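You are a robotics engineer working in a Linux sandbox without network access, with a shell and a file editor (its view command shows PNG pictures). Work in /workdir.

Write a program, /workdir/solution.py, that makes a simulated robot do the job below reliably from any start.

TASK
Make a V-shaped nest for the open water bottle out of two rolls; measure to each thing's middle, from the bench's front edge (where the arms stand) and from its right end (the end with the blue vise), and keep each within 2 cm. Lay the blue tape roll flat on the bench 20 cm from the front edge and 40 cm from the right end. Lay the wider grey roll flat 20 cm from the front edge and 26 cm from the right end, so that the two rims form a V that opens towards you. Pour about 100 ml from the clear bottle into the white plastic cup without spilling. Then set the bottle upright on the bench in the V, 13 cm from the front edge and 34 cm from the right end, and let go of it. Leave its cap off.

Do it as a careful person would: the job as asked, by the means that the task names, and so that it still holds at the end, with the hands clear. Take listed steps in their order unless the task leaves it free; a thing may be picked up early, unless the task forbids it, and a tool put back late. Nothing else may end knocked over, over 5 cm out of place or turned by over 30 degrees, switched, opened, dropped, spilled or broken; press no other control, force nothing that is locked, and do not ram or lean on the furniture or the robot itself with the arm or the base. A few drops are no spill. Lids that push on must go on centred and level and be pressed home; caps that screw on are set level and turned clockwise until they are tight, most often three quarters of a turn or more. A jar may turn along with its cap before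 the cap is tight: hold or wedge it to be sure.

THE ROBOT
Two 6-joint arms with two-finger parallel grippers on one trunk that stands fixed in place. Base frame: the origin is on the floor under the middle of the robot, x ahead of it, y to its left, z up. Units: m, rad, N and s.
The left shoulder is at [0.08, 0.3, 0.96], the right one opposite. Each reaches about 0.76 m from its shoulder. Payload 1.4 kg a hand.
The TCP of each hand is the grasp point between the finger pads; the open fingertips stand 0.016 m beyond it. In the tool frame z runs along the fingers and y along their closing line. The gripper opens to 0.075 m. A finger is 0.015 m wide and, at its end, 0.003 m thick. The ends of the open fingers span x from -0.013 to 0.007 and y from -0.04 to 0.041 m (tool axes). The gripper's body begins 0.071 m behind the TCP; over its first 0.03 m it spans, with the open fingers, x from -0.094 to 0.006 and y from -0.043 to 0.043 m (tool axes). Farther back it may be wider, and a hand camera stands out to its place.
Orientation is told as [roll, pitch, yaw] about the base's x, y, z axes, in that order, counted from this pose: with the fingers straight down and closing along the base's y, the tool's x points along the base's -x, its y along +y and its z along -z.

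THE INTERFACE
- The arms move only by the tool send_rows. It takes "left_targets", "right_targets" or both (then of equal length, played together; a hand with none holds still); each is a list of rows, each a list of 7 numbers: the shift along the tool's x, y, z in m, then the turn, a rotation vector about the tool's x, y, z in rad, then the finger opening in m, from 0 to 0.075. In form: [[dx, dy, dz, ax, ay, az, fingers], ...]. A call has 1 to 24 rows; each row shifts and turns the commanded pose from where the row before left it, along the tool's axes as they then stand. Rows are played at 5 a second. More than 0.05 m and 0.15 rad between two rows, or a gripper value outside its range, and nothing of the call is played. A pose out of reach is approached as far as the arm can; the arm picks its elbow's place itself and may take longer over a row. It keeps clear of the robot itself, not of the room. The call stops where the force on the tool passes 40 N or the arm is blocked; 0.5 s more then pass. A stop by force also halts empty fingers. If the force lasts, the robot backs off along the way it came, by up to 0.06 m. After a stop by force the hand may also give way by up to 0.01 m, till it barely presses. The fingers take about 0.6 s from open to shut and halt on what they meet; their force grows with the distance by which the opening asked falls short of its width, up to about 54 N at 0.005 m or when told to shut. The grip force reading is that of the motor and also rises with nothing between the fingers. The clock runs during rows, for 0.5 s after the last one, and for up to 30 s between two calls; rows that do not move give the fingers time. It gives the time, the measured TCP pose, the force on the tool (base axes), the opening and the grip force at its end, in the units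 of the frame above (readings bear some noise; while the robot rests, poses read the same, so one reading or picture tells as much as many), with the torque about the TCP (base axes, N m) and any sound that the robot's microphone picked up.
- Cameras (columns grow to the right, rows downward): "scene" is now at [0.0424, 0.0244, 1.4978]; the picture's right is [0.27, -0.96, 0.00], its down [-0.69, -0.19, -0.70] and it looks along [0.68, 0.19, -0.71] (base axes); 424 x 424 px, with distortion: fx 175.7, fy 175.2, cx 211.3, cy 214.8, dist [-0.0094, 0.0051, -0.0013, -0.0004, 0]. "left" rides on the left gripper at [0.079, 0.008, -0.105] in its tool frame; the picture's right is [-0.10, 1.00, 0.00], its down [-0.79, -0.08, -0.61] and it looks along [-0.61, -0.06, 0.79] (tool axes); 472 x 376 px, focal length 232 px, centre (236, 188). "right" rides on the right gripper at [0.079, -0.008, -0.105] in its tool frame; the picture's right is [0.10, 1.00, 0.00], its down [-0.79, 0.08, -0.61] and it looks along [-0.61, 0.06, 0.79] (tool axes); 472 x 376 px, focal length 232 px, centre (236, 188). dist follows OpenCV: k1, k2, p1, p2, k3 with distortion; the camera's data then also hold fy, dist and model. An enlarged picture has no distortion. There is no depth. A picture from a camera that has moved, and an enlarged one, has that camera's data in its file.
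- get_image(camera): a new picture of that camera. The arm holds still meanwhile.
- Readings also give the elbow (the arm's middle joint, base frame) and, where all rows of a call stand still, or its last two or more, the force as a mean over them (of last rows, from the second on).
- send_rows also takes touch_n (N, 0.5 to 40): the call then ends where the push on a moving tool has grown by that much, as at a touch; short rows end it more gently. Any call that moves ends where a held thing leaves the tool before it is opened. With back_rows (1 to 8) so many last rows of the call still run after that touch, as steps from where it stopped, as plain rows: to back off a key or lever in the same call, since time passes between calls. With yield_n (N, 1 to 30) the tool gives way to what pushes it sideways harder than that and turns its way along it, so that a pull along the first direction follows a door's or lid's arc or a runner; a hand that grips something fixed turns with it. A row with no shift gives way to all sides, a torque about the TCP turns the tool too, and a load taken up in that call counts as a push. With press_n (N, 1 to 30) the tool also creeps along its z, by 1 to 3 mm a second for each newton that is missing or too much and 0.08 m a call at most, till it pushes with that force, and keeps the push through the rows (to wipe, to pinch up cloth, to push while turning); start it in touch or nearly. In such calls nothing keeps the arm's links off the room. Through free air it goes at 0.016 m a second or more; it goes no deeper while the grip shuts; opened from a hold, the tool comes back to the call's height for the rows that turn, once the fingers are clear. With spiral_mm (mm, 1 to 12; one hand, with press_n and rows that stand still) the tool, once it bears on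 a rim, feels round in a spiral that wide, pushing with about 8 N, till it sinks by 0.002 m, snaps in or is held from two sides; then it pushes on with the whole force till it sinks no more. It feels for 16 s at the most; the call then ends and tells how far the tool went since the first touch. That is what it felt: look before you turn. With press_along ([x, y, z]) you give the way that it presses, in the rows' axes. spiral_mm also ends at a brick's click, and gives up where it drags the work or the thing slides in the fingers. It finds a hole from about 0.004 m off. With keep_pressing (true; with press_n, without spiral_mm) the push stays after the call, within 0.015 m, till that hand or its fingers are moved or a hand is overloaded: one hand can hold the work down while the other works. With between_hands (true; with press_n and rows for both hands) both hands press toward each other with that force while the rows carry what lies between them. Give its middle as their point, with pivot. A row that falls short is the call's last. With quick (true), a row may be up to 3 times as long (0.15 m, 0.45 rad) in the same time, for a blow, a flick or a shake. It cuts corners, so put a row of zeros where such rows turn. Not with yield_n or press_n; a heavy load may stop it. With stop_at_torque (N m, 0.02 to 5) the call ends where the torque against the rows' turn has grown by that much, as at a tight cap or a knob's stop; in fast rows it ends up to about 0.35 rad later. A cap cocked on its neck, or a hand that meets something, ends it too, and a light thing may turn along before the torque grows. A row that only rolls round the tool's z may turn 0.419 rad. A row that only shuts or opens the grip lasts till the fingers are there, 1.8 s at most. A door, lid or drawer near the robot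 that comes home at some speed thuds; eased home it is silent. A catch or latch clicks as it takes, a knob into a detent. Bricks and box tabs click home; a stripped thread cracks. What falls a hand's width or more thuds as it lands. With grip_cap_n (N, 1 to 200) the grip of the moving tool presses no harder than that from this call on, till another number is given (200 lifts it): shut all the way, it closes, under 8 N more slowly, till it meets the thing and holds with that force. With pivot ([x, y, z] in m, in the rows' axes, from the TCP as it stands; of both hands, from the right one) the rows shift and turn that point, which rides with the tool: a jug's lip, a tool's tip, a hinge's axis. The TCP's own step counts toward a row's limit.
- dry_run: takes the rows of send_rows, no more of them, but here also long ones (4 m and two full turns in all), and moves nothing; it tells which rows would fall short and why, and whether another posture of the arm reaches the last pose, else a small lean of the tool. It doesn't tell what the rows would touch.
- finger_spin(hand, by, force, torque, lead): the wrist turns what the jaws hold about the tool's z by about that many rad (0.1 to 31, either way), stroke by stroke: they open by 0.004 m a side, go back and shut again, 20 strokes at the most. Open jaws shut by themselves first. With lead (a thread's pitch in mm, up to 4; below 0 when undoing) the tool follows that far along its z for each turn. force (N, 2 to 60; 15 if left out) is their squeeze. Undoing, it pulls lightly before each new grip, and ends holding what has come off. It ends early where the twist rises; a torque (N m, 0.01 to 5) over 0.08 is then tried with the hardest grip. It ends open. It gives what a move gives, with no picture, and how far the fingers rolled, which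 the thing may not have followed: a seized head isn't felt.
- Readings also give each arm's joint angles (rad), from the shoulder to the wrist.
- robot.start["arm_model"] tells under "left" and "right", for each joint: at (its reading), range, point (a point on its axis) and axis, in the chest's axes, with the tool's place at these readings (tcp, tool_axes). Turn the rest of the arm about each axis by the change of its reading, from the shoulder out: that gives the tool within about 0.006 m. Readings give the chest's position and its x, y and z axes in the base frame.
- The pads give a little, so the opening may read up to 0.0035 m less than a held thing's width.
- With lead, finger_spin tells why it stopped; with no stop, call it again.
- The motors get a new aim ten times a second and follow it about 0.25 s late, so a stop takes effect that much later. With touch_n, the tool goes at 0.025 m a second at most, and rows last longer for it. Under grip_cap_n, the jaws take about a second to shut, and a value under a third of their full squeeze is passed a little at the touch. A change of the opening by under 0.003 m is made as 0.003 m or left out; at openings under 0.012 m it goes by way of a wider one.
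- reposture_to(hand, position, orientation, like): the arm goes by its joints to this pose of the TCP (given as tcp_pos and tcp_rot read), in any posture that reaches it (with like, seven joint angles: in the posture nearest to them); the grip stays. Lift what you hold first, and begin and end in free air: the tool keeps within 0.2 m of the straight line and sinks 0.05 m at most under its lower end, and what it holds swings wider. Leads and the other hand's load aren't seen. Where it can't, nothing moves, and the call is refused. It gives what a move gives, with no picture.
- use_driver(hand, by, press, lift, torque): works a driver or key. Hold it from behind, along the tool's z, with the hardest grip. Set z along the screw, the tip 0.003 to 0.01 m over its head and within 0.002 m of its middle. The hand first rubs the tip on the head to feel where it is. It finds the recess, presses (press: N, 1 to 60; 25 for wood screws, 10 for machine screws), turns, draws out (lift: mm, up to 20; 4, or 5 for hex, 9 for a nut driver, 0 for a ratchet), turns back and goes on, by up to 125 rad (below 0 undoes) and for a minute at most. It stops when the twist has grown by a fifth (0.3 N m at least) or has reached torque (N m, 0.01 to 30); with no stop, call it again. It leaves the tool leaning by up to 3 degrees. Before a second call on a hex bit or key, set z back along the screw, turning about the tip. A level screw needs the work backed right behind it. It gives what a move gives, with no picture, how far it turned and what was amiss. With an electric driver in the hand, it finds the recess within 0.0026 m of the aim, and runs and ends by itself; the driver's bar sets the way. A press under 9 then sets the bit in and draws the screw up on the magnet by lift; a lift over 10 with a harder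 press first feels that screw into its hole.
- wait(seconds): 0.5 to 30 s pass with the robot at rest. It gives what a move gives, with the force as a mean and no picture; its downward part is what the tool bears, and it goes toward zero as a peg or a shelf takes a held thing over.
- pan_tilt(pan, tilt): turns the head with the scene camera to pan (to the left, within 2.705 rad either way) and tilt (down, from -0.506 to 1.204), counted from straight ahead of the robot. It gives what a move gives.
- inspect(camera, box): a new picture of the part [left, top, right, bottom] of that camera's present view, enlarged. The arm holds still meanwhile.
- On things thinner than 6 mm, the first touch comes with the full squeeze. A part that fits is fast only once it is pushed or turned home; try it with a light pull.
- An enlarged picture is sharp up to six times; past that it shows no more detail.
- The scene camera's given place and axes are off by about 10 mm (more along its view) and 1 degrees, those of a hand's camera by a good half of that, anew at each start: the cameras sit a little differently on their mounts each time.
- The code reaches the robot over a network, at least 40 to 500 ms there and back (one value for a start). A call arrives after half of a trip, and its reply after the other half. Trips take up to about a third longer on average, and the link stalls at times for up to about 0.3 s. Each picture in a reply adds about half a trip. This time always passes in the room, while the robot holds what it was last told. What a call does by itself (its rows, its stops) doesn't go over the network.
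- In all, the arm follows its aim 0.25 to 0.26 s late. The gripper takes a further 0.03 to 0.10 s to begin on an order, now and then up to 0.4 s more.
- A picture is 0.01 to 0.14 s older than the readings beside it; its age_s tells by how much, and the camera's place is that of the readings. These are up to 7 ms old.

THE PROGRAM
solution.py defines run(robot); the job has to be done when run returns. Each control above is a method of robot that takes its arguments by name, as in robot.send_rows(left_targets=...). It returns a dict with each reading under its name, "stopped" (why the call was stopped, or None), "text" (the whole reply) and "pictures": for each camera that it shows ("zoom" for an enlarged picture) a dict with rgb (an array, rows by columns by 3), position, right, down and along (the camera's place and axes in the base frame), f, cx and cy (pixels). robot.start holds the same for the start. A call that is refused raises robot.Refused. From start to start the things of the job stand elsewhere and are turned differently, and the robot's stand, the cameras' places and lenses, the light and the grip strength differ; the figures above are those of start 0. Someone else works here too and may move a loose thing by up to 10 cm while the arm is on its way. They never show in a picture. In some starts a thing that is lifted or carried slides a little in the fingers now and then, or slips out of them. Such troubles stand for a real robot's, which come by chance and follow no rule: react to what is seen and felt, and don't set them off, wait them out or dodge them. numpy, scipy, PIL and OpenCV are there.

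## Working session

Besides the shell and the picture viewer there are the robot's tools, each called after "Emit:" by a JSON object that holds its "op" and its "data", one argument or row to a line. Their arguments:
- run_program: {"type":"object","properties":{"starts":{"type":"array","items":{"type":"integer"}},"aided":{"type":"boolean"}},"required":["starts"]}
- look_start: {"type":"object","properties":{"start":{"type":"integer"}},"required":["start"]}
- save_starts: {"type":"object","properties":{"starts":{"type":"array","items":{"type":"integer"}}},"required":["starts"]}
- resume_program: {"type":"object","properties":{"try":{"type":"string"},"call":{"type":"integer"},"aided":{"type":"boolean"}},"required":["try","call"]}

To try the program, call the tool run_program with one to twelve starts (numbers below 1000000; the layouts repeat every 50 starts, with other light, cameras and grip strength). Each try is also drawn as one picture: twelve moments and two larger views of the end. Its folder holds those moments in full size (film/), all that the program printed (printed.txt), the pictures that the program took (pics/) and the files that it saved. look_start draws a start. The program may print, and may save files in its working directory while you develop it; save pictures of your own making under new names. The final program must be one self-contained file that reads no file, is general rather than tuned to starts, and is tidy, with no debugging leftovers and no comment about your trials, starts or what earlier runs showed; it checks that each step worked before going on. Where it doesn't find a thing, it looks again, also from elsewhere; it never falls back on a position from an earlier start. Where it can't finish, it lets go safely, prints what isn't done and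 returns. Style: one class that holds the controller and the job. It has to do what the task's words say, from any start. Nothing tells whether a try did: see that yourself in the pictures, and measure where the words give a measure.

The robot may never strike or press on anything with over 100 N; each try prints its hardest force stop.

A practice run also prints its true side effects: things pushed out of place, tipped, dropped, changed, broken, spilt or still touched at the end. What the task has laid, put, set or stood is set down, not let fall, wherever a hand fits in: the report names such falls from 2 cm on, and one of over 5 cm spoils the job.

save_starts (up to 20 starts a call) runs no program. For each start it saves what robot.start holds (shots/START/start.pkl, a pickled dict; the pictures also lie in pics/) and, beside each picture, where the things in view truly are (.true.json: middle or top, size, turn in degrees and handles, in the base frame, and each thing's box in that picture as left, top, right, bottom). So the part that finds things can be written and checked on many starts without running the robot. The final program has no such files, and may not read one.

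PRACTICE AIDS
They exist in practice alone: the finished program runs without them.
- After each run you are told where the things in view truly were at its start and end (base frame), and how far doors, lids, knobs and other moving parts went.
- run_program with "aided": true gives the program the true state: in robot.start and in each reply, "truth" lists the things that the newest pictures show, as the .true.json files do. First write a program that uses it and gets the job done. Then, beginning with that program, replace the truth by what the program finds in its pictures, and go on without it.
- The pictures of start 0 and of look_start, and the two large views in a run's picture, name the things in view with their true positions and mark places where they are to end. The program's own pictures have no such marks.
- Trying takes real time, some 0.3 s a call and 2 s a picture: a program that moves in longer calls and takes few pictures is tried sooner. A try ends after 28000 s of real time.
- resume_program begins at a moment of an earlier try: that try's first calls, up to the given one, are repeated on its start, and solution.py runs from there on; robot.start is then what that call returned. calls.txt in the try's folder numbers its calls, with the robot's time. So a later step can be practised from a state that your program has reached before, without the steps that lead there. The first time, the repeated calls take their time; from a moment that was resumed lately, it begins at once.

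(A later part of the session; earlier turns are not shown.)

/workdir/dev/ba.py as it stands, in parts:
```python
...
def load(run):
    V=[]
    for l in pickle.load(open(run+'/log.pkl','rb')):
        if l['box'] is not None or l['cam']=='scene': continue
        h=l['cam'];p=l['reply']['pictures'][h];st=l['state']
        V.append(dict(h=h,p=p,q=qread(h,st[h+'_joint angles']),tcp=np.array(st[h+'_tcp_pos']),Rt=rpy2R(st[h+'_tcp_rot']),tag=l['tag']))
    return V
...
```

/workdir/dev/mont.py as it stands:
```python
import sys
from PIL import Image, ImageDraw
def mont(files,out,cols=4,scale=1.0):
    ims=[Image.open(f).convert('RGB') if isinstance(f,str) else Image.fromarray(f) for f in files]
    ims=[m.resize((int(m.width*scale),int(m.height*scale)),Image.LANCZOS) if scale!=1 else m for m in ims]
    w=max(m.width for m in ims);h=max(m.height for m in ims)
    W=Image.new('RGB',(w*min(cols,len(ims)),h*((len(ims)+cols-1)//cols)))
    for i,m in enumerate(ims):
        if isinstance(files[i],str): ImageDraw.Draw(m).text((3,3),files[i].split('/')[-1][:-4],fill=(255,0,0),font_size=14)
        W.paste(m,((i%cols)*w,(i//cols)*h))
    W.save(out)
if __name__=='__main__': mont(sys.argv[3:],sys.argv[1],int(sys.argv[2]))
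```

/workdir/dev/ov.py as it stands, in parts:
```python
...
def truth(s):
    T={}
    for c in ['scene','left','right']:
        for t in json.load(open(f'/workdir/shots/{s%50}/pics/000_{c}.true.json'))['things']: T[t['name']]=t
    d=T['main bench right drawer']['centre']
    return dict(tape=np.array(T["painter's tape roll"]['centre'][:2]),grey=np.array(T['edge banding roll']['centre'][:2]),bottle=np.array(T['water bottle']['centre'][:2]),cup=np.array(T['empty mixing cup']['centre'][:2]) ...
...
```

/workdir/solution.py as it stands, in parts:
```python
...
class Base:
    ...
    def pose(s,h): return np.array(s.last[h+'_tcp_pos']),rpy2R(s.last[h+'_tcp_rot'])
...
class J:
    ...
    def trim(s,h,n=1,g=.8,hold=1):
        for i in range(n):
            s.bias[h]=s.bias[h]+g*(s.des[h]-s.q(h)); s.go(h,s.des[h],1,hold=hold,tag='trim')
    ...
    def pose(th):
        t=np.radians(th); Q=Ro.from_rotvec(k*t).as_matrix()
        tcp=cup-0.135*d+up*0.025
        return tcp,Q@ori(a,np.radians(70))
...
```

```bash
mkdir -p /workdir/src; cd /workdir; cat > src/a_head.py <<'E'
"""Lay two rolls as a V, pour 100 ml from the bottle into the cup, stand the bottle in the V.

The hand cameras survey the bench first; that also tells how far each arm truly lies from its
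readings. Then one hand works while the camera of the other watches and measures.
Lengths are in metres and angles in radians, in the base frame.
"""
import cv2
import numpy as np
from scipy import ndimage, sparse
from scipy.sparse import csgraph
from scipy.spatial.transform import Rotation

# The job. Places are (from the bench's front edge, from its right end).
GOALS = {"tape": (0.20, 0.40), "grey": (0.20, 0.26), "bottle": (0.13, 0.34)}
TOLERANCE = 0.02
CUP_LEEWAY = 0.05
POUR_ML = 100.0

# The bench and the things on it.
BENCH_Z = 0.86
THINGS = ("tape", "grey", "cup", "bottle")
RADIUS = {"tape": 0.056, "grey": 0.070, "cup": 0.041, "bottle": 0.032}
HEIGHT = {"tape": 0.036, "grey": 0.022, "cup": 0.085, "bottle": 0.213}
HOLE = {"tape": 0.038, "grey": 0.028}

# The arms. Joints: swing, shoulder, elbow, wrist pitch, wrist yaw, roll.
HANDS = ("left", "right")
OTHER = {"left": "right", "right": "left"}
SIDE = {"left": 1.0, "right": -1.0}
BASE = {hand: np.array([0.06, 0.3 * SIDE[hand], 0.96]) for hand in HANDS}
JOINT_MIN = np.array([-1.4, -1.5, 0.3, -1.53, -1.53, -2.05])
JOINT_MAX = np.array([1.4, 2.05, 3.05, 1.53, 1.53, 2.05])
STIFFNESS = np.array([80.0, 80.0, 80.0, 10.0, 10.0, 10.0])
FRICTION = np.radians([0.2, 0.5, 0.55, 0.5, 0.2, 0.25])
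OPEN = 0.075
EX, EY, EZ = np.eye(3)
FINGERS_AHEAD = np.array([[0.0, 0.0, 1.0], [0.0, 1.0, 0.0], [-1.0, 0.0, 0.0]])

# Postures of the right arm, mirrored for the left, that look at the bench from above it.
SURVEY = np.array([
    [0.10, -0.26, 1.48, 1.34, 0.48, 0.16],
    [0.60, -0.33, 1.29, 1.42, 0.00, 0.23],
    [0.42, -0.22, 1.06, 1.39, -0.41, -0.83],
    [0.90, -0.24, 1.35, 1.38, -0.70, -1.77],
    [0.15, 0.45, 0.95, 0.55, 0.00, -0.60],
    [0.03, 0.10, 0.88, 1.42, 1.02, 1.08],
    [0.10, -0.15, 0.65, 1.42, 0.65, 1.88],
])


E
cat > src/b_arm.py <<'E'
class NestJob:
    """The controller and the job."""

    def __init__(self, robot):
        self.robot = robot
        self.reading = robot.start
        self.random = np.random.default_rng(0)
        self.opening = {hand: self.reading[hand + "_gripper_width"] for hand in HANDS}
        self.load = dict.fromkeys(HANDS, 0.0)
        self.aim, self.command, self.slack, self.trim, self.mount = {}, {}, {}, {}, {}
        for hand in HANDS:
            self.take_over(hand)
            tcp, axes = self.tool_reading(hand)
            picture = robot.start["pictures"][hand]
            lens = np.array([picture["right"], picture["down"], picture["along"]]).T
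            self.mount[hand] = (axes.T @ (picture["position"] - tcp),
                                Rotation.from_matrix(axes.T @ lens).as_matrix())
        # For each arm: six joint offsets, then the shift and the turn of its camera on the mount.
        self.fault = {hand: np.zeros(12) for hand in HANDS}
        self.bench = None
        self.place = {}

    # ------------------------------------------------------------------ kinematics

    @staticmethod
    def turn(vector):
        """Rotation matrices of rotation vectors."""
        vector = np.asarray(vector, float)
        angle = np.linalg.norm(vector, axis=-1)[..., None, None]
        skew = np.cross(np.eye(3), vector[..., None, :])
        return (np.eye(3) + np.sinc(angle / np.pi) * skew
                + 0.5 * np.sinc(angle / (2 * np.pi)) ** 2 * (skew @ skew))

    def about(self, axis, angle):
        return self.turn(np.multiply.outer(angle, axis))

    def attitude(self, heading, pitch):
        """Tool axes with level jaws; at pitch 0 the fingers point straight down."""
        return self.about(EZ, heading) @ self.about(EY, np.pi / 2 - pitch) @ FINGERS_AHEAD

    def forward(self, hand, joints):
        """The TCP, the tool's axes, the elbow and the wrist at these joint angles."""
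        swing, shoulder, bend, pitch, yaw, roll = np.moveaxis(joints, -1, 0)
        axes = self.about(EZ, swing)
        point = BASE[hand] + axes @ [0.02, 0, 0]
        axes = axes @ self.about(EY, shoulder)
        elbow = point + axes @ [0, 0, 0.264]
        axes = axes @ self.about(EY, bend - np.pi / 2)
        wrist = elbow + axes @ [0.245, 0, 0.06]
        axes = axes @ self.about(EY, pitch)
        point = wrist + axes @ [0.074, 0, 0]
        axes = axes @ self.about(EZ, yaw) @ self.about(EX, roll)
        return point + axes @ [0.1663, 0, -0.044], axes @ FINGERS_AHEAD, elbow, wrist

    def inverse(self, hand, tcp, axes):
        """Joint angles for a tool pose; out of reach, the elbow comes out straight or folded."""
        x, y, z = np.moveaxis(tcp - axes @ [0.044, 0, 0.1663] - BASE[hand], -1, 0)
        swing = np.arctan2(y, x)
        rest = self.about(EZ, -swing) @ axes @ FINGERS_AHEAD.T
        yaw = np.arcsin(np.clip(rest[..., 1, 0], -1, 1))
        slope = np.arctan2(-rest[..., 2, 0], rest[..., 0, 0])
        rest = self.about(EZ, -yaw) @ self.about(EY, -slope) @ rest
        roll = np.arctan2(rest[..., 2, 1], rest[..., 1, 1])
        out = np.hypot(x, y) - 0.02 - 0.074 * np.cos(slope)
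        rise = z + 0.074 * np.sin(slope)
        upper, lower = 0.264, np.hypot(0.245, 0.06)
        knee = np.arccos(np.clip((out ** 2 + rise ** 2 - upper ** 2 - lower ** 2)
                                 / (2 * upper * lower), -1, 1))
        shoulder = (np.arctan2(out, rise)
                    - np.arctan2(lower * np.sin(knee), upper + lower * np.cos(knee)))
        bend = knee + np.arctan2(0.06, 0.245)
        return np.stack([swing, shoulder, bend, slope - shoulder - bend + np.pi / 2, yaw, roll], -1)

    def tool_reading(self, hand):
        turned = Rotation.from_euler("xyz", self.reading[hand + "_tcp_rot"]).as_matrix()
        return np.array(self.reading[hand + "_tcp_pos"]), turned @ np.diag([-1.0, 1.0, -1.0])

    def joints(self, hand):
        """The joint angles as the motors read them."""
        return self.inverse(hand, *self.tool_reading(hand))

    def pose_at(self, hand, joints):
        """Where the tool truly is when the motors read these angles."""
        return self.forward(hand, joints + self.fault[hand][:6])[:2]

    def joints_for(self, hand, tcp, axes):
        """What the motors must read for the tool to be truly at this pose."""
        return self.inverse(hand, tcp, axes) - self.fault[hand][:6]

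    def sag(self, hand, joints):
        """How far each joint gives for a newton of weight in the hand."""
        probes = joints[..., None, :] + 1e-5 * np.eye(7, 6, -1)
        height = self.forward(hand, probes)[0][..., 2]
        return (height[..., 1:] - height[..., :1]) / 1e-5 / STIFFNESS

    # ------------------------------------------------------------------ motion

    def take_over(self, hand):
        """Go on from where the arm is, as the robot does after a stop."""
        self.aim[hand] = self.command[hand] = self.joints(hand)
        self.slack[hand], self.trim[hand] = np.zeros(6), np.zeros(6)

    def rows_along(self, hand, path, load):
        """Rows that lead the soft joints along a path, allowing for friction and for the load."""
        commands = [self.command[hand]]
        loads = np.linspace(self.load[hand], load, len(path) + 1)[1:]
        for aim, lift in zip(path, loads[:, None] * self.sag(hand, path)):
            step = aim - self.aim[hand]
            self.slack[hand] = np.clip(self.slack[hand] + step / 0.003, -1, 1)
            self.trim[hand] = self.trim[hand] * np.exp(-np.abs(step).max() / 0.2)
            self.aim[hand] = aim
            lead = FRICTION * self.slack[hand] + self.trim[hand] + lift
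            commands.append(np.clip(aim + lead, JOINT_MIN, JOINT_MAX))
        self.command[hand], self.load[hand] = commands[-1], load
        while True:
            tcp, axes = self.forward(hand, np.array(commands))[:2]
            shifts = np.einsum("nji,nj->ni", axes[:-1], np.diff(tcp, axis=0))
            turns = Rotation.from_matrix(axes[:-1].transpose(0, 2, 1) @ axes[1:]).as_rotvec()
            size = np.maximum(np.linalg.norm(shifts, axis=1) / 0.048,
                              np.linalg.norm(turns, axis=1) / 0.145)
            if size.max() < 1:
                return np.hstack([shifts, turns]).tolist()
            at = size.argmax()
            commands.insert(at + 1, (commands[at] + commands[at + 1]) / 2)

    def play(self, paths, load=None, rest=1, **options):
        """Lead each hand along its joint path; `load` is the weight it carries by the end."""
        rows = {hand: self.rows_along(hand, np.atleast_2d(path),
                                      self.load[hand] if load is None else load)
                for hand, path in paths.items()}
        count = max(map(len, rows.values())) + rest
        for hand, steps in rows.items():
            steps += [[0.0] * 6] * (count - len(steps))
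            rows[hand] = [step + [float(self.opening[hand])] for step in steps]
        for first in range(0, count, 24):
            self.reading = self.robot.send_rows(
                **{hand + "_targets": rows[hand][first:first + 24] for hand in rows}, **options)
            if self.reading["stopped"]:
                for hand in rows:
                    self.take_over(hand)
                    self.load[hand] = 0.0
                raise RuntimeError("the move was stopped: %s" % self.reading["stopped"])

    def swing(self, hand, goal, pace=0.03):
        """A path straight in the joints, with the tool going about `pace` a row."""
        start = self.aim[hand]
        tcp, axes = self.forward(hand, np.linspace(start, goal, 9))[:2]
        travel = np.linalg.norm(np.diff(tcp, axis=0), axis=1).sum()
        turned = Rotation.from_matrix(axes[:-1].transpose(0, 2, 1) @ axes[1:]).magnitude().sum()
        count = int(max(travel, turned / 3.5, np.abs(goal - start).max() / 3.5) / pace) + 1
        return np.linspace(start, goal, count + 1)[1:]

    def line(self, hand, tcp, axes, pace):
        """A path along which the tool goes straight to a pose, about `pace` a row."""
        start, facing = self.pose_at(hand, self.aim[hand])
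        twist = Rotation.from_matrix(axes @ facing.T).as_rotvec()
        count = int(max(np.linalg.norm(tcp - start), np.linalg.norm(twist) / 4) / pace) + 1
        share = np.linspace(0, 1, count + 1)[1:, None]
        return self.joints_for(hand, start + share * (tcp - start),
                               self.turn(share * twist) @ facing)

E
cat > dev/rec.py <<'E'


# ---- dev recorder
import pickle as _pk, traceback as _tb
class _Rec:
    def __init__(s, r): s.r=r; s.start=r.start; s.Refused=r.Refused; s.log=[('start',{},r.start)]; s.notes=[]
    def __getattr__(s, n):
        def f(**k):
            a=getattr(s.r,n)(**k); s.log.append((n,k,a)); return a
        return f
def run(robot):
    r=_Rec(robot); job=NestJob(r)
    try: MAIN(job)
    except Exception: _tb.print_exc(file=__import__('sys').stdout)
    finally: _pk.dump((r.log,r.notes),open('log.pkl','wb'))
E
cat > dev/t_survey.py <<'E'
def MAIN(j):
    back={}
    for h in HANDS:
        p,R=j.tool_reading(h); d=(p-BASE[h])*[1,1,0]; d/=np.linalg.norm(d)
        back[h]=j.line(h,p-0.06*d+0.06*EZ,R,0.02)
    j.play(back,rest=0)
    for i,q in enumerate(SURVEY):
        for h in HANDS: j.opening[h]=OPEN if i<3 else 0.0
        j.play({h:j.swing(h,q*([-1,1,1,1,-1,-1] if h=='left' else 1),0.04) for h in HANDS},rest=2)
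        for h in HANDS:
            j.robot.get_image(camera=h); j.robot.notes.append((h,j.aim[h],j.command[h],j.joints(h)))
E
cat src/a_head.py src/b_arm.py dev/rec.py dev/t_survey.py > solution.py
cat > dev/chk.py <<'E'
import sys; sys.path.insert(0,'/workdir'); sys.path.insert(0,'/workdir/dev')
from solution import *
import pickle
from ov import truth
class R:
    def __init__(s,n): s.start=pickle.load(open(f'/workdir/shots/{n}/start.pkl','rb')); s.notes=[]; s.n=0
    def get_image(s,**k): pass
P=np.array([[x,y,z] for x in(.006,-.094) for y in(-.06,0,.06) for z in(-.071,-.1)]+[[x,y,.016] for x in(.007,-.013) for y in(-.04,.04)]+[[.095,0,-.105]])
for n in range(50):
    r=R(n); j=NestJob(r); T=truth(n); res=[]
    def play(paths,**k):
        o=[]
        for h,p in paths.items():
            t,A,e,w=j.forward(h,p); X=t[:,None]+P@A.transpose(0,2,1)
            d=np.maximum(np.linalg.norm(X[...,:2]-T['bottle'],axis=-1)-.032,X[...,2]-1.073).min()
            slab=np.maximum(.34-X[...,0],X[...,2]-1.073).min()
            o.append((round(d,3),round(slab,3),round(np.abs(X[...,1]).min(),2),len(p))); j.rows_along(h,p,0)
        res.append(o)
    j.play=play; MAIN(j)
    if n==0: print(np.array(res).reshape(len(res),-1))
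    print(n,np.array(res)[:2,0,0],np.array(res)[2:,:,0].min(),end=' | ')
E
python3 dev/chk.py
```

```text
[[ 0.093 -0.103  0.24   5.     0.33  -0.106  0.24   5.   ]
 [ 0.104 -0.021  0.15   6.     0.308 -0.027  0.15   7.   ]
 [ 0.189  0.054  0.11   4.     0.307  0.054  0.11   4.   ]
 [ 0.185  0.111  0.12   8.     0.321  0.111  0.12   8.   ]
 [ 0.175  0.13   0.07  10.     0.275  0.13   0.07  10.   ]
 [ 0.075  0.069  0.06  13.     0.178  0.069  0.06  13.   ]
 [ 0.079  0.066  0.1   16.     0.209  0.066  0.1   16.   ]
 [ 0.196  0.196  0.1    6.     0.272  0.196  0.1    6.   ]]
0 [0.093 0.104] 0.075 | 1 [0.063 0.088] 0.066 | 2 [0.023 0.041] 0.066 | 3 [0.161 0.124] 0.097 | 4 [0.02 0.07] 0.066 | 5 [0.094 0.077] 0.083 | 6 [0.047 0.067] 0.073 | 7 [0.113 0.119] 0.075 | 8 [0.16 0.14] 0.093 | 9 [0.023 0.071] 0.066 | 10 [0.087 0.059] 0.083 | 11 [0.191 0.159] 0.103 | 12 [0.174 0.179] 0.089 | 13 [0.041 0.057] 0.072 | 14 [0.063 0.062] 0.075 | 15 [0.332 0.092] 0.088 | 16 [0.066 0.025] 0.066 | 17 [0.094 0.116] 0.066 | 18 [0.181 0.124] 0.1 | 19 [0.069 0.052] 0.078 | 20 [0.109 0.09 ] 0.083 | 21 [0.276 0.122] 0.066 | 22 [0.009 0.007] 0.066 | 23 [0.367 0.141] 0.093 | 24 [0.162 0.168] 0.086 | 25 [0.163 0.14 ] 0.091 | 26 [0.047 0.065] 0.066 | 27 [0.027 0.053] 0.066 | 28 [0.058 0.04 ] 0.078 | 29 [0.057 0.091] 0.071 | 30 [0.06  0.093] 0.071 | 31 [0.027 0.022] 0.068 | 32 [0.039 0.054] 0.066 | 33 [0.129 0.117] 0.083 | 34 [0.027 0.019] 0.068 | 35 [0.182 0.131] 0.102 | 36 [0.125 0.144] 0.066 | 37 [0.179 0.155] 0.097 | 38 [0.116 0.079] 0.088 | 39 [0.036 0.026] 0.072 | 40 [0.049 0.086] 0.071 | 41 [0.156 0.151] 0.087 | 42 [0.114 0.088] 0.083 | 43 [0.085 0.081] 0.079 | 44 [ 0.005 -0.007] 0.068 | 45 [0.089 0.079] 0.079 | 46 [0.1   0.095] 0.079 | 47 [0.034 0.049] 0.066 | 48 [0.17  0.157] 0.093 | 49 [0.116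 0.136] 0.066 | 
```

```bash
cd /workdir; sed -i 's/\[0.90, -0.24, 1.35, 1.38, -0.70, -1.77\]/[0.85, -0.24, 1.35, 1.38, -0.70, -1.77]/; s/\[0.15, 0.45, 0.95, 0.55, 0.00, -0.60\]/[0.10, 0.45, 0.95, 0.55, 0.00, -0.60]/' src/a_head.py
cat > dev/t_survey.py <<'E'
def MAIN(j):
    for out,z,pitch in((0.21,0.93,0.25),(0.21,1.12,0.6)):
        paths={}
        for h in HANDS:
            a=j.aim[h][0]
            paths[h]=j.line(h,BASE[h]*[1,1,0]+[out*np.cos(a),out*np.sin(a),z],j.attitude(a,pitch),0.03)
        j.play(paths,rest=0)
    for i,q in enumerate(SURVEY):
        for h in HANDS: j.opening[h]=OPEN if i<3 else 0.0
        j.play({h:j.swing(h,q*([-1,1,1,1,-1,-1] if h=='left' else 1),0.04) for h in HANDS},rest=2)
        for h in HANDS:
            j.robot.get_image(camera=h); j.robot.notes.append((h,j.aim[h],j.command[h],j.joints(h)))
E
cat src/a_head.py src/b_arm.py dev/rec.py dev/t_survey.py > solution.py; sed -i 's/np.array(res)\[:2,0,0\],np.array(res)\[2:,:,0\]/np.array(res)[:3,0,0],np.array(res)[3:,:,0]/; s/o.append((round/assert (p>JOINT_MIN).all() and (p<JOINT_MAX).all(),p; o.append((round/' dev/chk.py; python3 dev/chk.py
```

```text
[[ 1.00e-01 -1.02e-01  2.40e-01  5.00e+00  3.32e-01 -1.04e-01  2.40e-01
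   5.00e+00]
 [ 1.83e-01  1.00e-03  2.40e-01  7.00e+00  3.69e-01  1.00e-03  2.40e-01
   7.00e+00]
 [ 1.74e-01  3.90e-02  1.50e-01  4.00e+00  3.10e-01  3.90e-02  1.50e-01
   4.00e+00]
 [ 1.89e-01  5.40e-02  1.10e-01  4.00e+00  3.07e-01  5.40e-02  1.10e-01
   4.00e+00]
 [ 1.85e-01  1.11e-01  1.20e-01  8.00e+00  3.21e-01  1.11e-01  1.20e-01
   8.00e+00]
 [ 1.75e-01  1.29e-01  8.00e-02  1.00e+01  2.83e-01  1.29e-01  8.00e-02
   1.00e+01]
 [ 7.90e-02  6.90e-02  7.00e-02  1.30e+01  1.95e-01  6.90e-02  7.00e-02
   1.30e+01]
 [ 8.50e-02  6.60e-02  1.00e-01  1.60e+01  2.15e-01  6.60e-02  1.00e-01
   1.60e+01]
 [ 1.96e-01  1.96e-01  1.00e-01  6.00e+00  2.72e-01  1.96e-01  1.00e-01
   6.00e+00]]
0 [0.1   0.183 0.174] 0.079 | 1 [0.07  0.113 0.129] 0.066 | 2 [0.028 0.066 0.078] 0.068 | 3 [0.161 0.182 0.131] 0.1 | 4 [0.037 0.157 0.146] 0.066 | 5 [0.094 0.145 0.128] 0.083 | 6 [0.055 0.153 0.159] 0.075 | 7 [0.118 0.196 0.187] 0.08 | 8 [0.161 0.203 0.165] 0.097 | 9 [0.04  0.163 0.15 ] 0.066 | 10 [0.087 0.117 0.094] 0.088 | 11 [0.191 0.221 0.17 ] 0.119 | 12 [0.18  0.251 0.219] 0.102 | 13 [0.048 0.143 0.15 ] 0.075 | 14 [0.065 0.141 0.146] 0.079 | 15 [0.305 0.302 0.098] 0.088 | 16 [0.071 0.082 0.061] 0.068 | 17 [0.101 0.143 0.146] 0.066 | 18 [0.18  0.189 0.124] 0.118 | 19 [0.069 0.12  0.115] 0.083 | 20 [0.109 0.157 0.135] 0.088 | 21 [0.287 0.298 0.16 ] 0.066 | 22 [0.009 0.093 0.104] 0.068 | 23 [0.346 0.344 0.141] 0.097 | 24 [0.169 0.244 0.213] 0.091 | 25 [0.163 0.206 0.167] 0.097 | 26 [0.053 0.093 0.107] 0.066 | 27 [0.034 0.077 0.097] 0.066 | 28 [0.058 0.111 0.111] 0.083 | 29 [0.07  0.18  0.174] 0.073 | 30 [0.072 0.182 0.174] 0.073 | 31 [0.027 0.106 0.115] 0.072 | 32 [0.04  0.073 0.109] 0.066 | 33 [0.131 0.187 0.164] 0.088 | 34 [0.027 0.095 0.103] 0.072 | 35 [0.182 0.194 0.131] 0.119 | 36 [0.131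 0.173 0.152] 0.066 | 37 [0.179 0.218 0.175] 0.114 | 38 [0.116 0.133 0.09 ] 0.093 | 39 [0.037 0.095 0.1  ] 0.074 | 40 [0.063 0.176 0.174] 0.073 | 41 [0.16  0.221 0.195] 0.093 | 42 [0.114 0.151 0.122] 0.088 | 43 [0.087 0.156 0.149] 0.082 | 44 [0.005 0.069 0.08 ] 0.068 | 45 [0.09  0.152 0.141] 0.083 | 46 [0.103 0.168 0.157] 0.083 | 47 [0.035 0.068 0.101] 0.066 | 48 [0.173 0.223 0.189] 0.105 | 49 [0.132 0.167 0.146] 0.066 | 
```

Emit:
{"op": "run_program", "data": {
  "starts": [100,101,102,103,104,105,106,107,108,109,110,111],
  "aided": true
}}

```text
start 100: the program ran to its end; ended at 32 s after 23 calls; force stops 0; side effects: none; picture: runs/010_start100/film.png
truly, at the start (base frame, m): painter's tape roll middle [0.613, 0.31, 0.878], turned 90.0 degrees; edge banding roll middle [0.577, -0.136, 0.871], turned -5.0 degrees; water bottle middle [0.517, 0.118, 0.966], turned -87.0 degrees; empty mixing cup middle [0.644, 0.115, 0.903], turned -98.0 degrees; main bench middle drawer middle [0.601, 0.4, 0.719], slid to 0.0 (shut 0.0, open 0.36); oak flooring sample middle [0.55, 0.57, 0.871], turned -90.0 degrees; moisture meter middle [0.72, -0.207, 0.874], turned -90.0 degrees; moisture meter button middle [0.72, -0.165, 0.893], slid to -0.0 (shut 0.0, open 0.004); oak filler block middle [0.74, 0.46, 0.88], turned -90.0 degrees; main bench right drawer middle [0.601, -0.027, 0.719], slid to 0.0 (shut 0.0, open 0.36)
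truly, at the end (base frame, m): painter's tape roll middle [0.613, 0.31, 0.878], turned 90.0 degrees; main bench top top [0.55, 0.4, 0.86], turned -90.0 degrees; edge banding roll middle [0.577, -0.136, 0.871], turned -5.0 degrees; water bottle middle [0.517, 0.118, 0.966], turned -87.0 degrees; empty mixing cup middle [0.644, 0.115, 0.903], turned -98.0 degrees
truly, parts that move: main bench middle drawer slides from 0 (shut) to 360 (open) mm: 0 at the start, 0 to 0 on the way, 0 at the end; moisture meter button slides from 0 (shut) to 4 (open) mm: -0 at the start, -0 to -0 on the way, -0 at the end; main bench right drawer slides from 0 (shut) to 360 (open) mm: 0 at the start, 0 to 0 on the way, 0 at the end

start 101: the program ran to its end; ended at 30 s after 23 calls; force stops 0; side effects: none; picture: runs/010_start101/film.png
truly, at the start (base frame, m): painter's tape roll middle [0.612, 0.301, 0.878], turned -86.0 degrees; main bench top top [0.55, 0.35, 0.86], turned -90.0 degrees; edge banding roll middle [0.573, -0.222, 0.871], turned -88.0 degrees; water bottle middle [0.483, 0.231, 0.966], turned 22.0 degrees; empty mixing cup middle [0.635, 0.147, 0.903], turned -10.0 degrees; moisture meter middle [0.72, -0.257, 0.874], turned -90.0 degrees; oak flooring sample middle [0.55, 0.52, 0.871], turned -90.0 degrees; main bench middle drawer middle [0.601, 0.35, 0.719], slid to 0.0 (shut 0.0, open 0.36); main bench right drawer middle [0.601, -0.077, 0.719], slid to 0.0 (shut 0.0, open 0.36); lid middle [0.65, 0.41, 0.866], turned -90.0 degrees; oak filler block middle [0.74, 0.41, 0.88], turned -90.0 degrees
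truly, at the end (base frame, m): painter's tape roll middle [0.612, 0.301, 0.878], turned -86.0 degrees; main bench top top [0.55, 0.35, 0.86], turned -90.0 degrees; edge banding roll middle [0.573, -0.222, 0.871], turned -88.0 degrees; water bottle middle [0.483, 0.231, 0.966], turned 22.0 degrees; empty mixing cup middle [0.635, 0.147, 0.903], turned -10.0 degrees
truly, parts that move: main bench middle drawer slides from 0 (shut) to 360 (open) mm: 0 at the start, 0 to 0 on the way, 0 at the end; main bench right drawer slides from 0 (shut) to 360 (open) mm: 0 at the start, 0 to 0 on the way, 0 at the end; moisture meter button slides from 0 (shut) to 4 (open) mm: -0 at the start, -0 to -0 on the way, -0 at the end; right cleat screw slides from 0 (shut) to 20 (open) mm: 0 at the start, 0 to 0 on the way, 0 at the end

start 102: the program ran to its end; ended at 25 s after 23 calls; force stops 0; side effects: none; picture: runs/010_start102/film.png
truly, at the start (base frame, m): painter's tape roll middle [0.57, 0.22, 0.878], turned -90.0 degrees; main bench top top [0.5, 0.3, 0.86], turned -90.0 degrees; edge banding roll middle [0.548, -0.279, 0.871], turned -84.0 degrees; water bottle middle [0.431, 0.206, 0.966], turned -113.0 degrees; empty mixing cup middle [0.564, 0.093, 0.903], turned 16.0 degrees; oak flooring sample middle [0.5, 0.47, 0.871], turned -90.0 degrees; moisture meter middle [0.67, -0.307, 0.874], turned -90.0 degrees; main bench right drawer middle [0.551, -0.127, 0.719], slid to 0.0 (shut 0.0, open 0.36); main bench middle drawer middle [0.551, 0.3, 0.719], slid to 0.0 (shut 0.0, open 0.36); lid middle [0.6, 0.36, 0.866], turned -90.0 degrees; oak filler block middle [0.69, 0.36, 0.88], turned -90.0 degrees; sample drawer front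 middle [0.5, 0.7, 0.873], turned -90.0 degrees
truly, at the end (base frame, m): painter's tape roll middle [0.57, 0.22, 0.878], turned -90.0 degrees; main bench top top [0.5, 0.3, 0.86], turned -90.0 degrees; edge banding roll middle [0.548, -0.279, 0.871], turned -84.0 degrees; water bottle middle [0.431, 0.206, 0.966], turned -113.0 degrees; empty mixing cup middle [0.564, 0.093, 0.903], turned 16.0 degrees
truly, parts that move: main bench right drawer slides from 0 (shut) to 360 (open) mm: 0 at the start, 0 to 0 on the way, 0 at the end; main bench middle drawer slides from 0 (shut) to 360 (open) mm: 0 at the start, 0 to 0 on the way, 0 at the end; moisture meter button slides from 0 (shut) to 4 (open) mm: -0 at the start, -0 to -0 on the way, -0 at the end

start 103: the program ran to its end; ended at 26 s after 23 calls; force stops 0; side effects: none; picture: runs/010_start103/film.png
truly, at the start (base frame, m): painter's tape roll middle [0.57, 0.27, 0.878], turned -90.0 degrees; edge banding roll middle [0.539, -0.219, 0.871], turned 84.0 degrees; water bottle middle [0.43, 0.045, 0.966], turned -94.0 degrees; empty mixing cup middle [0.591, 0.05, 0.903], turned 90.0 degrees; lid middle [0.6, 0.41, 0.866], turned -90.0 degrees; main bench middle drawer middle [0.551, 0.35, 0.719], slid to 0.0 (shut 0.0, open 0.36); oak flooring sample middle [0.5, 0.52, 0.871], turned -90.0 degrees; moisture meter middle [0.67, -0.257, 0.874], turned -90.0 degrees; moisture meter button middle [0.67, -0.215, 0.893], slid to -0.0 (shut 0.0, open 0.004); oak filler block middle [0.69, 0.41, 0.88], turned -90.0 degrees; main bench right drawer middle [0.551, -0.077, 0.719], slid to 0.0 (shut 0.0, open 0.36); brass knob middle [0.79, 0.44, 0.875], turned -90.0 degrees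; hanging cleat middle [0.69, 0.63, 0.879], turned -90.0 degrees
truly, at the end (base frame, m): painter's tape roll middle [0.57, 0.27, 0.878], turned -90.0 degrees; main bench top top [0.5, 0.35, 0.86], turned -90.0 degrees; edge banding roll middle [0.539, -0.219, 0.871], turned 84.0 degrees; water bottle middle [0.43, 0.045, 0.966], turned -94.0 degrees; empty mixing cup middle [0.591, 0.05, 0.903], turned 90.0 degrees
truly, parts that move: main bench middle drawer slides from 0 (shut) to 360 (open) mm: 0 at the start, 0 to 0 on the way, 0 at the end; moisture meter button slides from 0 (shut) to 4 (open) mm: -0 at the start, -0 to -0 on the way, -0 at the end; main bench right drawer slides from 0 (shut) to 360 (open) mm: 0 at the start, 0 to 0 on the way, 0 at the end

start 104: the program ran to its end; ended at 33 s after 23 calls; force stops 0; side effects: none; picture: runs/010_start104/film.png
truly, at the start (base frame, m): painter's tape roll middle [0.67, 0.27, 0.878], turned -90.0 degrees; main bench top top [0.6, 0.35, 0.86], turned -90.0 degrees; edge banding roll middle [0.621, -0.253, 0.871], turned 170.0 degrees; water bottle middle [0.528, 0.235, 0.966], turned -170.0 degrees; empty mixing cup middle [0.687, 0.089, 0.903], turned 100.0 degrees; oak flooring sample middle [0.6, 0.52, 0.871], turned -90.0 degrees; main bench middle drawer middle [0.651, 0.35, 0.719], slid to 0.0 (shut 0.0, open 0.36); lid middle [0.7, 0.41, 0.866], turned -90.0 degrees; main bench right drawer middle [0.651, -0.077, 0.719], slid to 0.0 (shut 0.0, open 0.36); moisture meter middle [0.77, -0.257, 0.874], turned -90.0 degrees; oak filler block middle [0.79, 0.41, 0.88], turned -90.0 degrees
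truly, at the end (base frame, m): painter's tape roll middle [0.67, 0.27, 0.878], turned -90.0 degrees; main bench top top [0.6, 0.35, 0.86], turned -90.0 degrees; edge banding roll middle [0.621, -0.253, 0.871], turned 170.0 degrees; water bottle middle [0.528, 0.235, 0.966], turned -170.0 degrees; empty mixing cup middle [0.687, 0.089, 0.903], turned 100.0 degrees
truly, parts that move: main bench middle drawer slides from 0 (shut) to 360 (open) mm: 0 at the start, 0 to 0 on the way, 0 at the end; main bench right drawer slides from 0 (shut) to 360 (open) mm: 0 at the start, 0 to 0 on the way, 0 at the end; moisture meter button slides from 0 (shut) to 4 (open) mm: -0 at the start, -0 to -0 on the way, -0 at the end; right cleat screw slides from 0 (shut) to 20 (open) mm: 0 at the start, 0 to 0 on the way, 0 at the end

start 105: the program ran to its end; ended at 32 s after 23 calls; force stops 0; side effects: none; picture: runs/010_start105/film.png
truly, at the start (base frame, m): painter's tape roll middle [0.57, 0.27, 0.878], turned -90.0 degrees; main bench top top [0.5, 0.35, 0.86], turned -90.0 degrees; edge banding roll middle [0.548, -0.249, 0.871], turned 1.0 degrees; water bottle middle [0.461, 0.111, 0.966], turned -176.0 degrees; empty mixing cup middle [0.599, 0.111, 0.903], turned -99.0 degrees; lid middle [0.6, 0.41, 0.866], turned -90.0 degrees; main bench middle drawer middle [0.551, 0.35, 0.719], slid to 0.0 (shut 0.0, open 0.36); oak flooring sample middle [0.5, 0.52, 0.871], turned -90.0 degrees; moisture meter middle [0.67, -0.257, 0.874], turned -90.0 degrees; moisture meter button middle [0.67, -0.215, 0.893], slid to -0.0 (shut 0.0, open 0.004); oak filler block middle [0.69, 0.41, 0.88], turned -90.0 degrees; main bench right drawer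 middle [0.551, -0.077, 0.719], slid to 0.0 (shut 0.0, open 0.36); right cleat screw middle [0.69, 0.57, 0.913], slid to 0.0 (shut 0.0, open 0.02); brass knob middle [0.79, 0.44, 0.875], turned -90.0 degrees; hanging cleat middle [0.69, 0.63, 0.879], turned -90.0 degrees
truly, at the end (base frame, m): painter's tape roll middle [0.57, 0.27, 0.878], turned -90.0 degrees; main bench top top [0.5, 0.35, 0.86], turned -90.0 degrees; edge banding roll middle [0.548, -0.249, 0.871], turned 1.0 degrees; water bottle middle [0.461, 0.111, 0.966], turned -176.0 degrees; empty mixing cup middle [0.599, 0.111, 0.903], turned -99.0 degrees
truly, parts that move: main bench middle drawer slides from 0 (shut) to 360 (open) mm: 0 at the start, 0 to 0 on the way, 0 at the end; moisture meter button slides from 0 (shut) to 4 (open) mm: -0 at the start, -0 to -0 on the way, -0 at the end; main bench right drawer slides from 0 (shut) to 360 (open) mm: 0 at the start, 0 to 0 on the way, 0 at the end; right cleat screw slides from 0 (shut) to 20 (open) mm: 0 at the start, 0 to 0 on the way, 0 at the end

start 106: the program ran to its end; ended at 25 s after 23 calls; force stops 0; side effects: none; picture: runs/010_start106/film.png
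truly, at the start (base frame, m): painter's tape roll middle [0.62, 0.22, 0.878], turned -90.0 degrees; main bench top top [0.55, 0.3, 0.86], turned -90.0 degrees; edge banding roll middle [0.584, -0.191, 0.871], turned 92.0 degrees; water bottle middle [0.509, 0.167, 0.966], turned 88.0 degrees; empty mixing cup middle [0.624, 0.049, 0.903], turned 53.0 degrees; oak flooring sample middle [0.55, 0.47, 0.871], turned -90.0 degrees; lid middle [0.65, 0.36, 0.866], turned -90.0 degrees; main bench middle drawer middle [0.601, 0.3, 0.719], slid to 0.0 (shut 0.0, open 0.36); main bench right drawer middle [0.601, -0.127, 0.719], slid to 0.0 (shut 0.0, open 0.36); moisture meter middle [0.72, -0.307, 0.874], turned -90.0 degrees; oak filler block middle [0.74, 0.36, 0.88], turned -90.0 degrees; sample drawer front middle [0.55, 0.7, 0.873], turned -90.0 degrees; hanging cleat middle [0.74, 0.58, 0.879], turned -90.0 degrees
truly, at the end (base frame, m): painter's tape roll middle [0.62, 0.22, 0.878], turned -90.0 degrees; main bench top top [0.55, 0.3, 0.86], turned -90.0 degrees; edge banding roll middle [0.584, -0.191, 0.871], turned 92.0 degrees; water bottle middle [0.509, 0.167, 0.966], turned 88.0 degrees; empty mixing cup middle [0.624, 0.049, 0.903], turned 53.0 degrees
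truly, parts that move: main bench middle drawer slides from 0 (shut) to 360 (open) mm: 0 at the start, 0 to 0 on the way, 0 at the end; main bench right drawer slides from 0 (shut) to 360 (open) mm: 0 at the start, 0 to 0 on the way, 0 at the end; moisture meter button slides from 0 (shut) to 4 (open) mm: -0 at the start, -0 to -0 on the way, -0 at the end

start 107: the program ran to its end; ended at 0 s after 1 calls; force stops 0; side effects: none; picture: runs/010_start107/film.png
truly, at the start (base frame, m): painter's tape roll middle [0.62, 0.22, 0.878], turned -90.0 degrees; main bench top top [0.55, 0.3, 0.86], turned -90.0 degrees; edge banding roll middle [0.6, -0.26, 0.871], turned 4.0 degrees; water bottle middle [0.52, 0.1, 0.966], turned -90.0 degrees; empty mixing cup middle [0.649, 0.025, 0.903], turned -112.0 degrees; oak flooring sample middle [0.55, 0.47, 0.871], turned -90.0 degrees; lid middle [0.65, 0.36, 0.866], turned -90.0 degrees; main bench middle drawer middle [0.601, 0.3, 0.719], slid to 0.0 (shut 0.0, open 0.36); main bench right drawer middle [0.601, -0.127, 0.719], slid to 0.0 (shut 0.0, open 0.36); moisture meter middle [0.72, -0.307, 0.874], turned -90.0 degrees; moisture meter button middle [0.72, -0.265, 0.893], slid to -0.0 (shut 0.0, open 0.004); oak filler block middle [0.74, 0.36, 0.88], turned -90.0 degrees; sample drawer front middle [0.55, 0.7, 0.873], turned -90.0 degrees; hanging cleat middle [0.74, 0.58, 0.879], turned -90.0 degrees
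truly, at the end (base frame, m): painter's tape roll middle [0.62, 0.22, 0.878], turned -90.0 degrees; main bench top top [0.55, 0.3, 0.86], turned -90.0 degrees; edge banding roll middle [0.6, -0.26, 0.871], turned 4.0 degrees; water bottle middle [0.52, 0.1, 0.966], turned -90.0 degrees; empty mixing cup middle [0.649, 0.025, 0.903], turned -112.0 degrees; oak flooring sample middle [0.55, 0.47, 0.871], turned -90.0 degrees; lid middle [0.65, 0.36, 0.866], turned -90.0 degrees; main bench middle drawer middle [0.601, 0.3, 0.719], slid to 0.0 (shut 0.0, open 0.36); main bench right drawer middle [0.601, -0.127, 0.719], slid to 0.0 (shut 0.0, open 0.36); moisture meter middle [0.72, -0.307, 0.874], turned -90.0 degrees; moisture meter button middle [0.72, -0.265, 0.893], slid to -0.0 (shut 0.0, open 0.004); oak filler block middle [0.74, 0.36, 0.88], turned -90.0 degrees; sample drawer front middle [0.55, 0.7, 0.873], turned -90.0 degrees; hanging cleat middle [0.74, 0.58, 0.879], turned -90.0 degrees
truly, parts that move: main bench middle drawer slides from 0 (shut) to 360 (open) mm: 0 at the start, 0 to 0 on the way, 0 at the end; main bench right drawer slides from 0 (shut) to 360 (open) mm: 0 at the start, 0 to 0 on the way, 0 at the end; moisture meter button slides from 0 (shut) to 4 (open) mm: -0 at the start, -0 to -0 on the way, -0 at the end
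Traceback (most recent call last):
  File "solution.py", line 224, in run
    try: MAIN(job)
         ~~~~^^^^^
  File "solution.py", line 233, in MAIN
    j.play(paths,rest=0)
    ~~~~~~^^^^^^^^^^^^^^
  File "solution.py", line 186, in play
    self.reading = self.robot.send_rows(
                   ~~~~~~~~~~~~~~~~~~~~^
  File "solution.py", line 220, in f
    a=getattr(s.r,n)(**k); s.log.append((n,k,a)); return a
Refused: 0.0751 is not a number from 0 to 0.075

start 108: the program ran to its end; ended at 29 s after 23 calls; force stops 0; side effects: none; picture: runs/010_start108/film.png
truly, at the start (base frame, m): painter's tape roll middle [0.614, 0.228, 0.878], turned 91.0 degrees; main bench top top [0.55, 0.3, 0.86], turned -90.0 degrees; edge banding roll middle [0.585, -0.226, 0.871], turned 80.0 degrees; water bottle middle [0.473, 0.046, 0.966], turned 158.0 degrees; empty mixing cup middle [0.662, 0.102, 0.903], turned -63.0 degrees; oak flooring sample middle [0.55, 0.47, 0.871], turned -90.0 degrees; lid middle [0.65, 0.36, 0.866], turned -90.0 degrees; main bench middle drawer middle [0.601, 0.3, 0.719], slid to 0.0 (shut 0.0, open 0.36); main bench right drawer middle [0.601, -0.127, 0.719], slid to 0.0 (shut 0.0, open 0.36); moisture meter middle [0.72, -0.307, 0.874], turned -90.0 degrees; oak filler block middle [0.74, 0.36, 0.88], turned -90.0 degrees; right cleat screw middle [0.74, 0.52, 0.913], slid to 0.0 (shut 0.0, open 0.02); sample drawer front middle [0.55, 0.7, 0.873], turned -90.0 degrees; hanging cleat middle [0.74, 0.58, 0.879], turned -90.0 degrees
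truly, at the end (base frame, m): painter's tape roll middle [0.614, 0.228, 0.878], turned 91.0 degrees; main bench top top [0.55, 0.3, 0.86], turned -90.0 degrees; edge banding roll middle [0.585, -0.226, 0.871], turned 80.0 degrees; water bottle middle [0.473, 0.046, 0.966], turned 158.0 degrees; empty mixing cup middle [0.662, 0.102, 0.903], turned -63.0 degrees
truly, parts that move: main bench middle drawer slides from 0 (shut) to 360 (open) mm: 0 at the start, 0 to 0 on the way, 0 at the end; main bench right drawer slides from 0 (shut) to 360 (open) mm: 0 at the start, 0 to 0 on the way, 0 at the end; right cleat screw slides from 0 (shut) to 20 (open) mm: 0 at the start, 0 to 0 on the way, 0 at the end; moisture meter button slides from 0 (shut) to 4 (open) mm: -0 at the start, -0 to -0 on the way, -0 at the end

start 109: the program ran to its end; ended at 26 s after 23 calls; force stops 0; side effects: none; picture: runs/010_start109/film.png
truly, at the start (base frame, m): painter's tape roll middle [0.67, 0.27, 0.878], turned -90.0 degrees; main bench top top [0.6, 0.35, 0.86], turned -90.0 degrees; edge banding roll middle [0.622, -0.211, 0.871], turned -100.0 degrees; water bottle middle [0.534, 0.234, 0.966], turned 92.0 degrees; empty mixing cup middle [0.575, 0.11, 0.903], turned -82.0 degrees; oak flooring sample middle [0.6, 0.52, 0.871], turned -90.0 degrees; main bench middle drawer middle [0.651, 0.35, 0.719], slid to 0.0 (shut 0.0, open 0.36); lid middle [0.7, 0.41, 0.866], turned -90.0 degrees; moisture meter middle [0.77, -0.257, 0.874], turned -90.0 degrees; main bench right drawer middle [0.651, -0.077, 0.719], slid to 0.0 (shut 0.0, open 0.36); moisture meter button middle [0.77, -0.215, 0.893], slid to -0.0 (shut 0.0, open 0.004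); oak filler block middle [0.79, 0.41, 0.88], turned -90.0 degrees
truly, at the end (base frame, m): painter's tape roll middle [0.67, 0.27, 0.878], turned -90.0 degrees; main bench top top [0.6, 0.35, 0.86], turned -90.0 degrees; edge banding roll middle [0.622, -0.211, 0.871], turned -100.0 degrees; water bottle middle [0.534, 0.234, 0.966], turned 92.0 degrees; empty mixing cup middle [0.575, 0.11, 0.903], turned -82.0 degrees
truly, parts that move: main bench middle drawer slides from 0 (shut) to 360 (open) mm: 0 at the start, 0 to 0 on the way, 0 at the end; main bench right drawer slides from 0 (shut) to 360 (open) mm: 0 at the start, 0 to 0 on the way, 0 at the end; moisture meter button slides from 0 (shut) to 4 (open) mm: -0 at the start, -0 to -0 on the way, -0 at the end

start 110: the program ran to its end; ended at 0 s after 1 calls; force stops 0; side effects: none; picture: runs/010_start110/film.png
truly, at the start (base frame, m): painter's tape roll middle [0.576, 0.304, 0.878], turned 164.0 degrees; main bench top top [0.5, 0.35, 0.86], turned -90.0 degrees; edge banding roll middle [0.53, -0.25, 0.871], turned -90.0 degrees; water bottle middle [0.429, 0.123, 0.966], turned 166.0 degrees; empty mixing cup middle [0.53, 0.158, 0.903], turned 79.0 degrees; lid middle [0.6, 0.41, 0.866], turned -90.0 degrees; main bench middle drawer middle [0.551, 0.35, 0.719], slid to 0.0 (shut 0.0, open 0.36); oak flooring sample middle [0.5, 0.52, 0.871], turned -90.0 degrees; moisture meter middle [0.67, -0.257, 0.874], turned -90.0 degrees; oak filler block middle [0.69, 0.41, 0.88], turned -90.0 degrees; main bench right drawer middle [0.551, -0.077, 0.719], slid to 0.0 (shut 0.0, open 0.36); brass knob middle [0.79, 0.44, 0.875], turned -90.0 degrees; hanging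 cleat middle [0.69, 0.63, 0.879], turned -90.0 degrees
truly, at the end (base frame, m): painter's tape roll middle [0.576, 0.304, 0.878], turned 164.0 degrees; main bench top top [0.5, 0.35, 0.86], turned -90.0 degrees; edge banding roll middle [0.53, -0.25, 0.871], turned -90.0 degrees; water bottle middle [0.429, 0.123, 0.966], turned 166.0 degrees; empty mixing cup middle [0.53, 0.158, 0.903], turned 79.0 degrees; lid middle [0.6, 0.41, 0.866], turned -90.0 degrees; main bench middle drawer middle [0.551, 0.35, 0.719], slid to 0.0 (shut 0.0, open 0.36); oak flooring sample middle [0.5, 0.52, 0.871], turned -90.0 degrees; moisture meter middle [0.67, -0.257, 0.874], turned -90.0 degrees; oak filler block middle [0.69, 0.41, 0.88], turned -90.0 degrees; main bench right drawer middle [0.551, -0.077, 0.719], slid to 0.0 (shut 0.0, open 0.36); brass knob middle [0.79, 0.44, 0.875], turned -90.0 degrees; hanging cleat middle [0.69, 0.63, 0.879], turned -90.0 degrees
truly, parts that move: main bench middle drawer slides from 0 (shut) to 360 (open) mm: 0 at the start, 0 to 0 on the way, 0 at the end; main bench right drawer slides from 0 (shut) to 360 (open) mm: 0 at the start, 0 to 0 on the way, 0 at the end
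Traceback (most recent call last):
  File "solution.py", line 224, in run
    try: MAIN(job)
         ~~~~^^^^^
  File "solution.py", line 233, in MAIN
    j.play(paths,rest=0)
    ~~~~~~^^^^^^^^^^^^^^
  File "solution.py", line 186, in play
    self.reading = self.robot.send_rows(
                   ~~~~~~~~~~~~~~~~~~~~^
  File "solution.py", line 220, in f
    a=getattr(s.r,n)(**k); s.log.append((n,k,a)); return a
Refused: 0.0752 is not a number from 0 to 0.075

start 111: the program ran to its end; ended at 25 s after 23 calls; force stops 0; side effects: none; picture: runs/010_start111/film.png
truly, at the start (base frame, m): painter's tape roll middle [0.608, 0.165, 0.878], turned 96.0 degrees; main bench top top [0.55, 0.3, 0.86], turned -90.0 degrees; edge banding roll middle [0.58, -0.3, 0.871], turned -90.0 degrees; water bottle middle [0.458, 0.018, 0.966], turned -88.0 degrees; empty mixing cup middle [0.621, 0.034, 0.903], turned 173.0 degrees; oak flooring sample middle [0.55, 0.47, 0.871], turned -90.0 degrees; lid middle [0.65, 0.36, 0.866], turned -90.0 degrees; main bench middle drawer middle [0.601, 0.3, 0.719], slid to 0.0 (shut 0.0, open 0.36); main bench right drawer middle [0.601, -0.127, 0.719], slid to 0.0 (shut 0.0, open 0.36); moisture meter middle [0.72, -0.307, 0.874], turned -90.0 degrees; moisture meter button middle [0.72, -0.265, 0.893], slid to -0.0 (shut 0.0, open 0.004); oak filler block middle [0.74, 0.36, 0.88], turned -90.0 degrees; sample drawer front middle [0.55, 0.7, 0.873], turned -90.0 degrees; hanging cleat middle [0.74, 0.58, 0.879], turned -90.0 degrees
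truly, at the end (base frame, m): painter's tape roll middle [0.608, 0.165, 0.878], turned 96.0 degrees; main bench top top [0.55, 0.3, 0.86], turned -90.0 degrees; edge banding roll middle [0.58, -0.3, 0.871], turned -90.0 degrees; water bottle middle [0.458, 0.018, 0.966], turned -88.0 degrees; empty mixing cup middle [0.621, 0.034, 0.903], turned 173.0 degrees
truly, parts that move: main bench middle drawer slides from 0 (shut) to 360 (open) mm: 0 at the start, 0 to 0 on the way, 0 at the end; main bench right drawer slides from 0 (shut) to 360 (open) mm: 0 at the start, 0 to 0 on the way, 0 at the end; moisture meter button slides from 0 (shut) to 4 (open) mm: -0 at the start, -0 to -0 on the way, -0 at the end
```

```bash
cd /workdir
python3 - <<'E'
import re
s=open('src/b_arm.py').read()
s=s.replace('''self.opening = {hand: self.reading[hand + "_gripper_width"] for hand in HANDS}''','''self.opening = dict.fromkeys(HANDS, OPEN)''')
open('src/b_arm.py','w').write(s)
E
python3 -c "
import sys; sys.path.insert(0,'dev')
from ov import *
np.set_printoptions(precision=2,suppress=True,linewidth=200)
log,notes=pickle.load(open('runs/010_start103/log.pkl','rb'))
for h,a,c,m in notes: print(h[0],np.degrees(m-a),np.degrees(c-m))
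P=[a['pictures'][k['camera']]['rgb'] for n,k,a in log if n=='get_image']
mont([np.ascontiguousarray(p[::-1,::-1]) for p in P[0::2]+[P[0]*0]+P[1::2]],'pics/a.png',4)
"
```

```text
l [ 0.8   0.47 -0.57  0.29 -0.4   0.7 ] [-1.    0.03  0.02 -0.79  0.2  -0.95]
r [-0.3   0.44 -0.16  0.33  0.04 -0.3 ] [ 0.5   0.06 -0.39 -0.83  0.16  0.55]
l [ 0.46 -0.15 -1.05  0.82 -0.58  0.53] [-0.66 -0.35  0.5  -0.32  0.78 -0.78]
r [-0.39 -0.83  0.73 -0.37  0.46 -0.32] [ 0.59  0.33 -1.28  0.87 -0.66  0.57]
l [ 0.31  0.61 -0.77  0.07 -0.25  0.23] [-0.11 -0.11  0.22 -0.57  0.45  0.02]
r [-0.14  0.62 -0.63 -0.25  0.27  0.05] [-0.06 -0.12  0.08 -0.25 -0.47 -0.3 ]
l [-0.21 -0.04 -0.55  0.12 -0.12 -0.04] [ 0.01 -0.46  1.1  -0.62  0.32  0.29]
r [-0.03 -0.24  0.11 -0.41  0.25 -0.33] [ 0.23 -0.26  0.44 -0.09 -0.45  0.08]
l [ 0.12 -0.1   0.17 -0.7   0.01  0.05] [ 0.08  0.6  -0.72  0.2  -0.21 -0.3 ]
r [ 0.17 -0.34  0.32 -0.14 -0.32  0.05] [-0.37  0.84 -0.87 -0.36  0.52  0.2 ]
l [ 0.11 -0.22 -0.46  0.69  0.27 -0.02] [ 0.09 -0.28 -0.09 -0.19 -0.47 -0.23]
r [ 0.36  0.09 -0.89  0.55 -0.46  0.16] [-0.56 -0.59  0.34 -0.05  0.66  0.09]
l [-0.14 -1.12  1.   -0.26  0.18 -0.48] [-0.06  0.62 -1.55  0.76  0.02  0.23]
r [ 0.12 -1.44  1.96 -1.11  0.07  0.27] [ 0.08  0.94 -2.51  1.61 -0.27 -0.02]
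```

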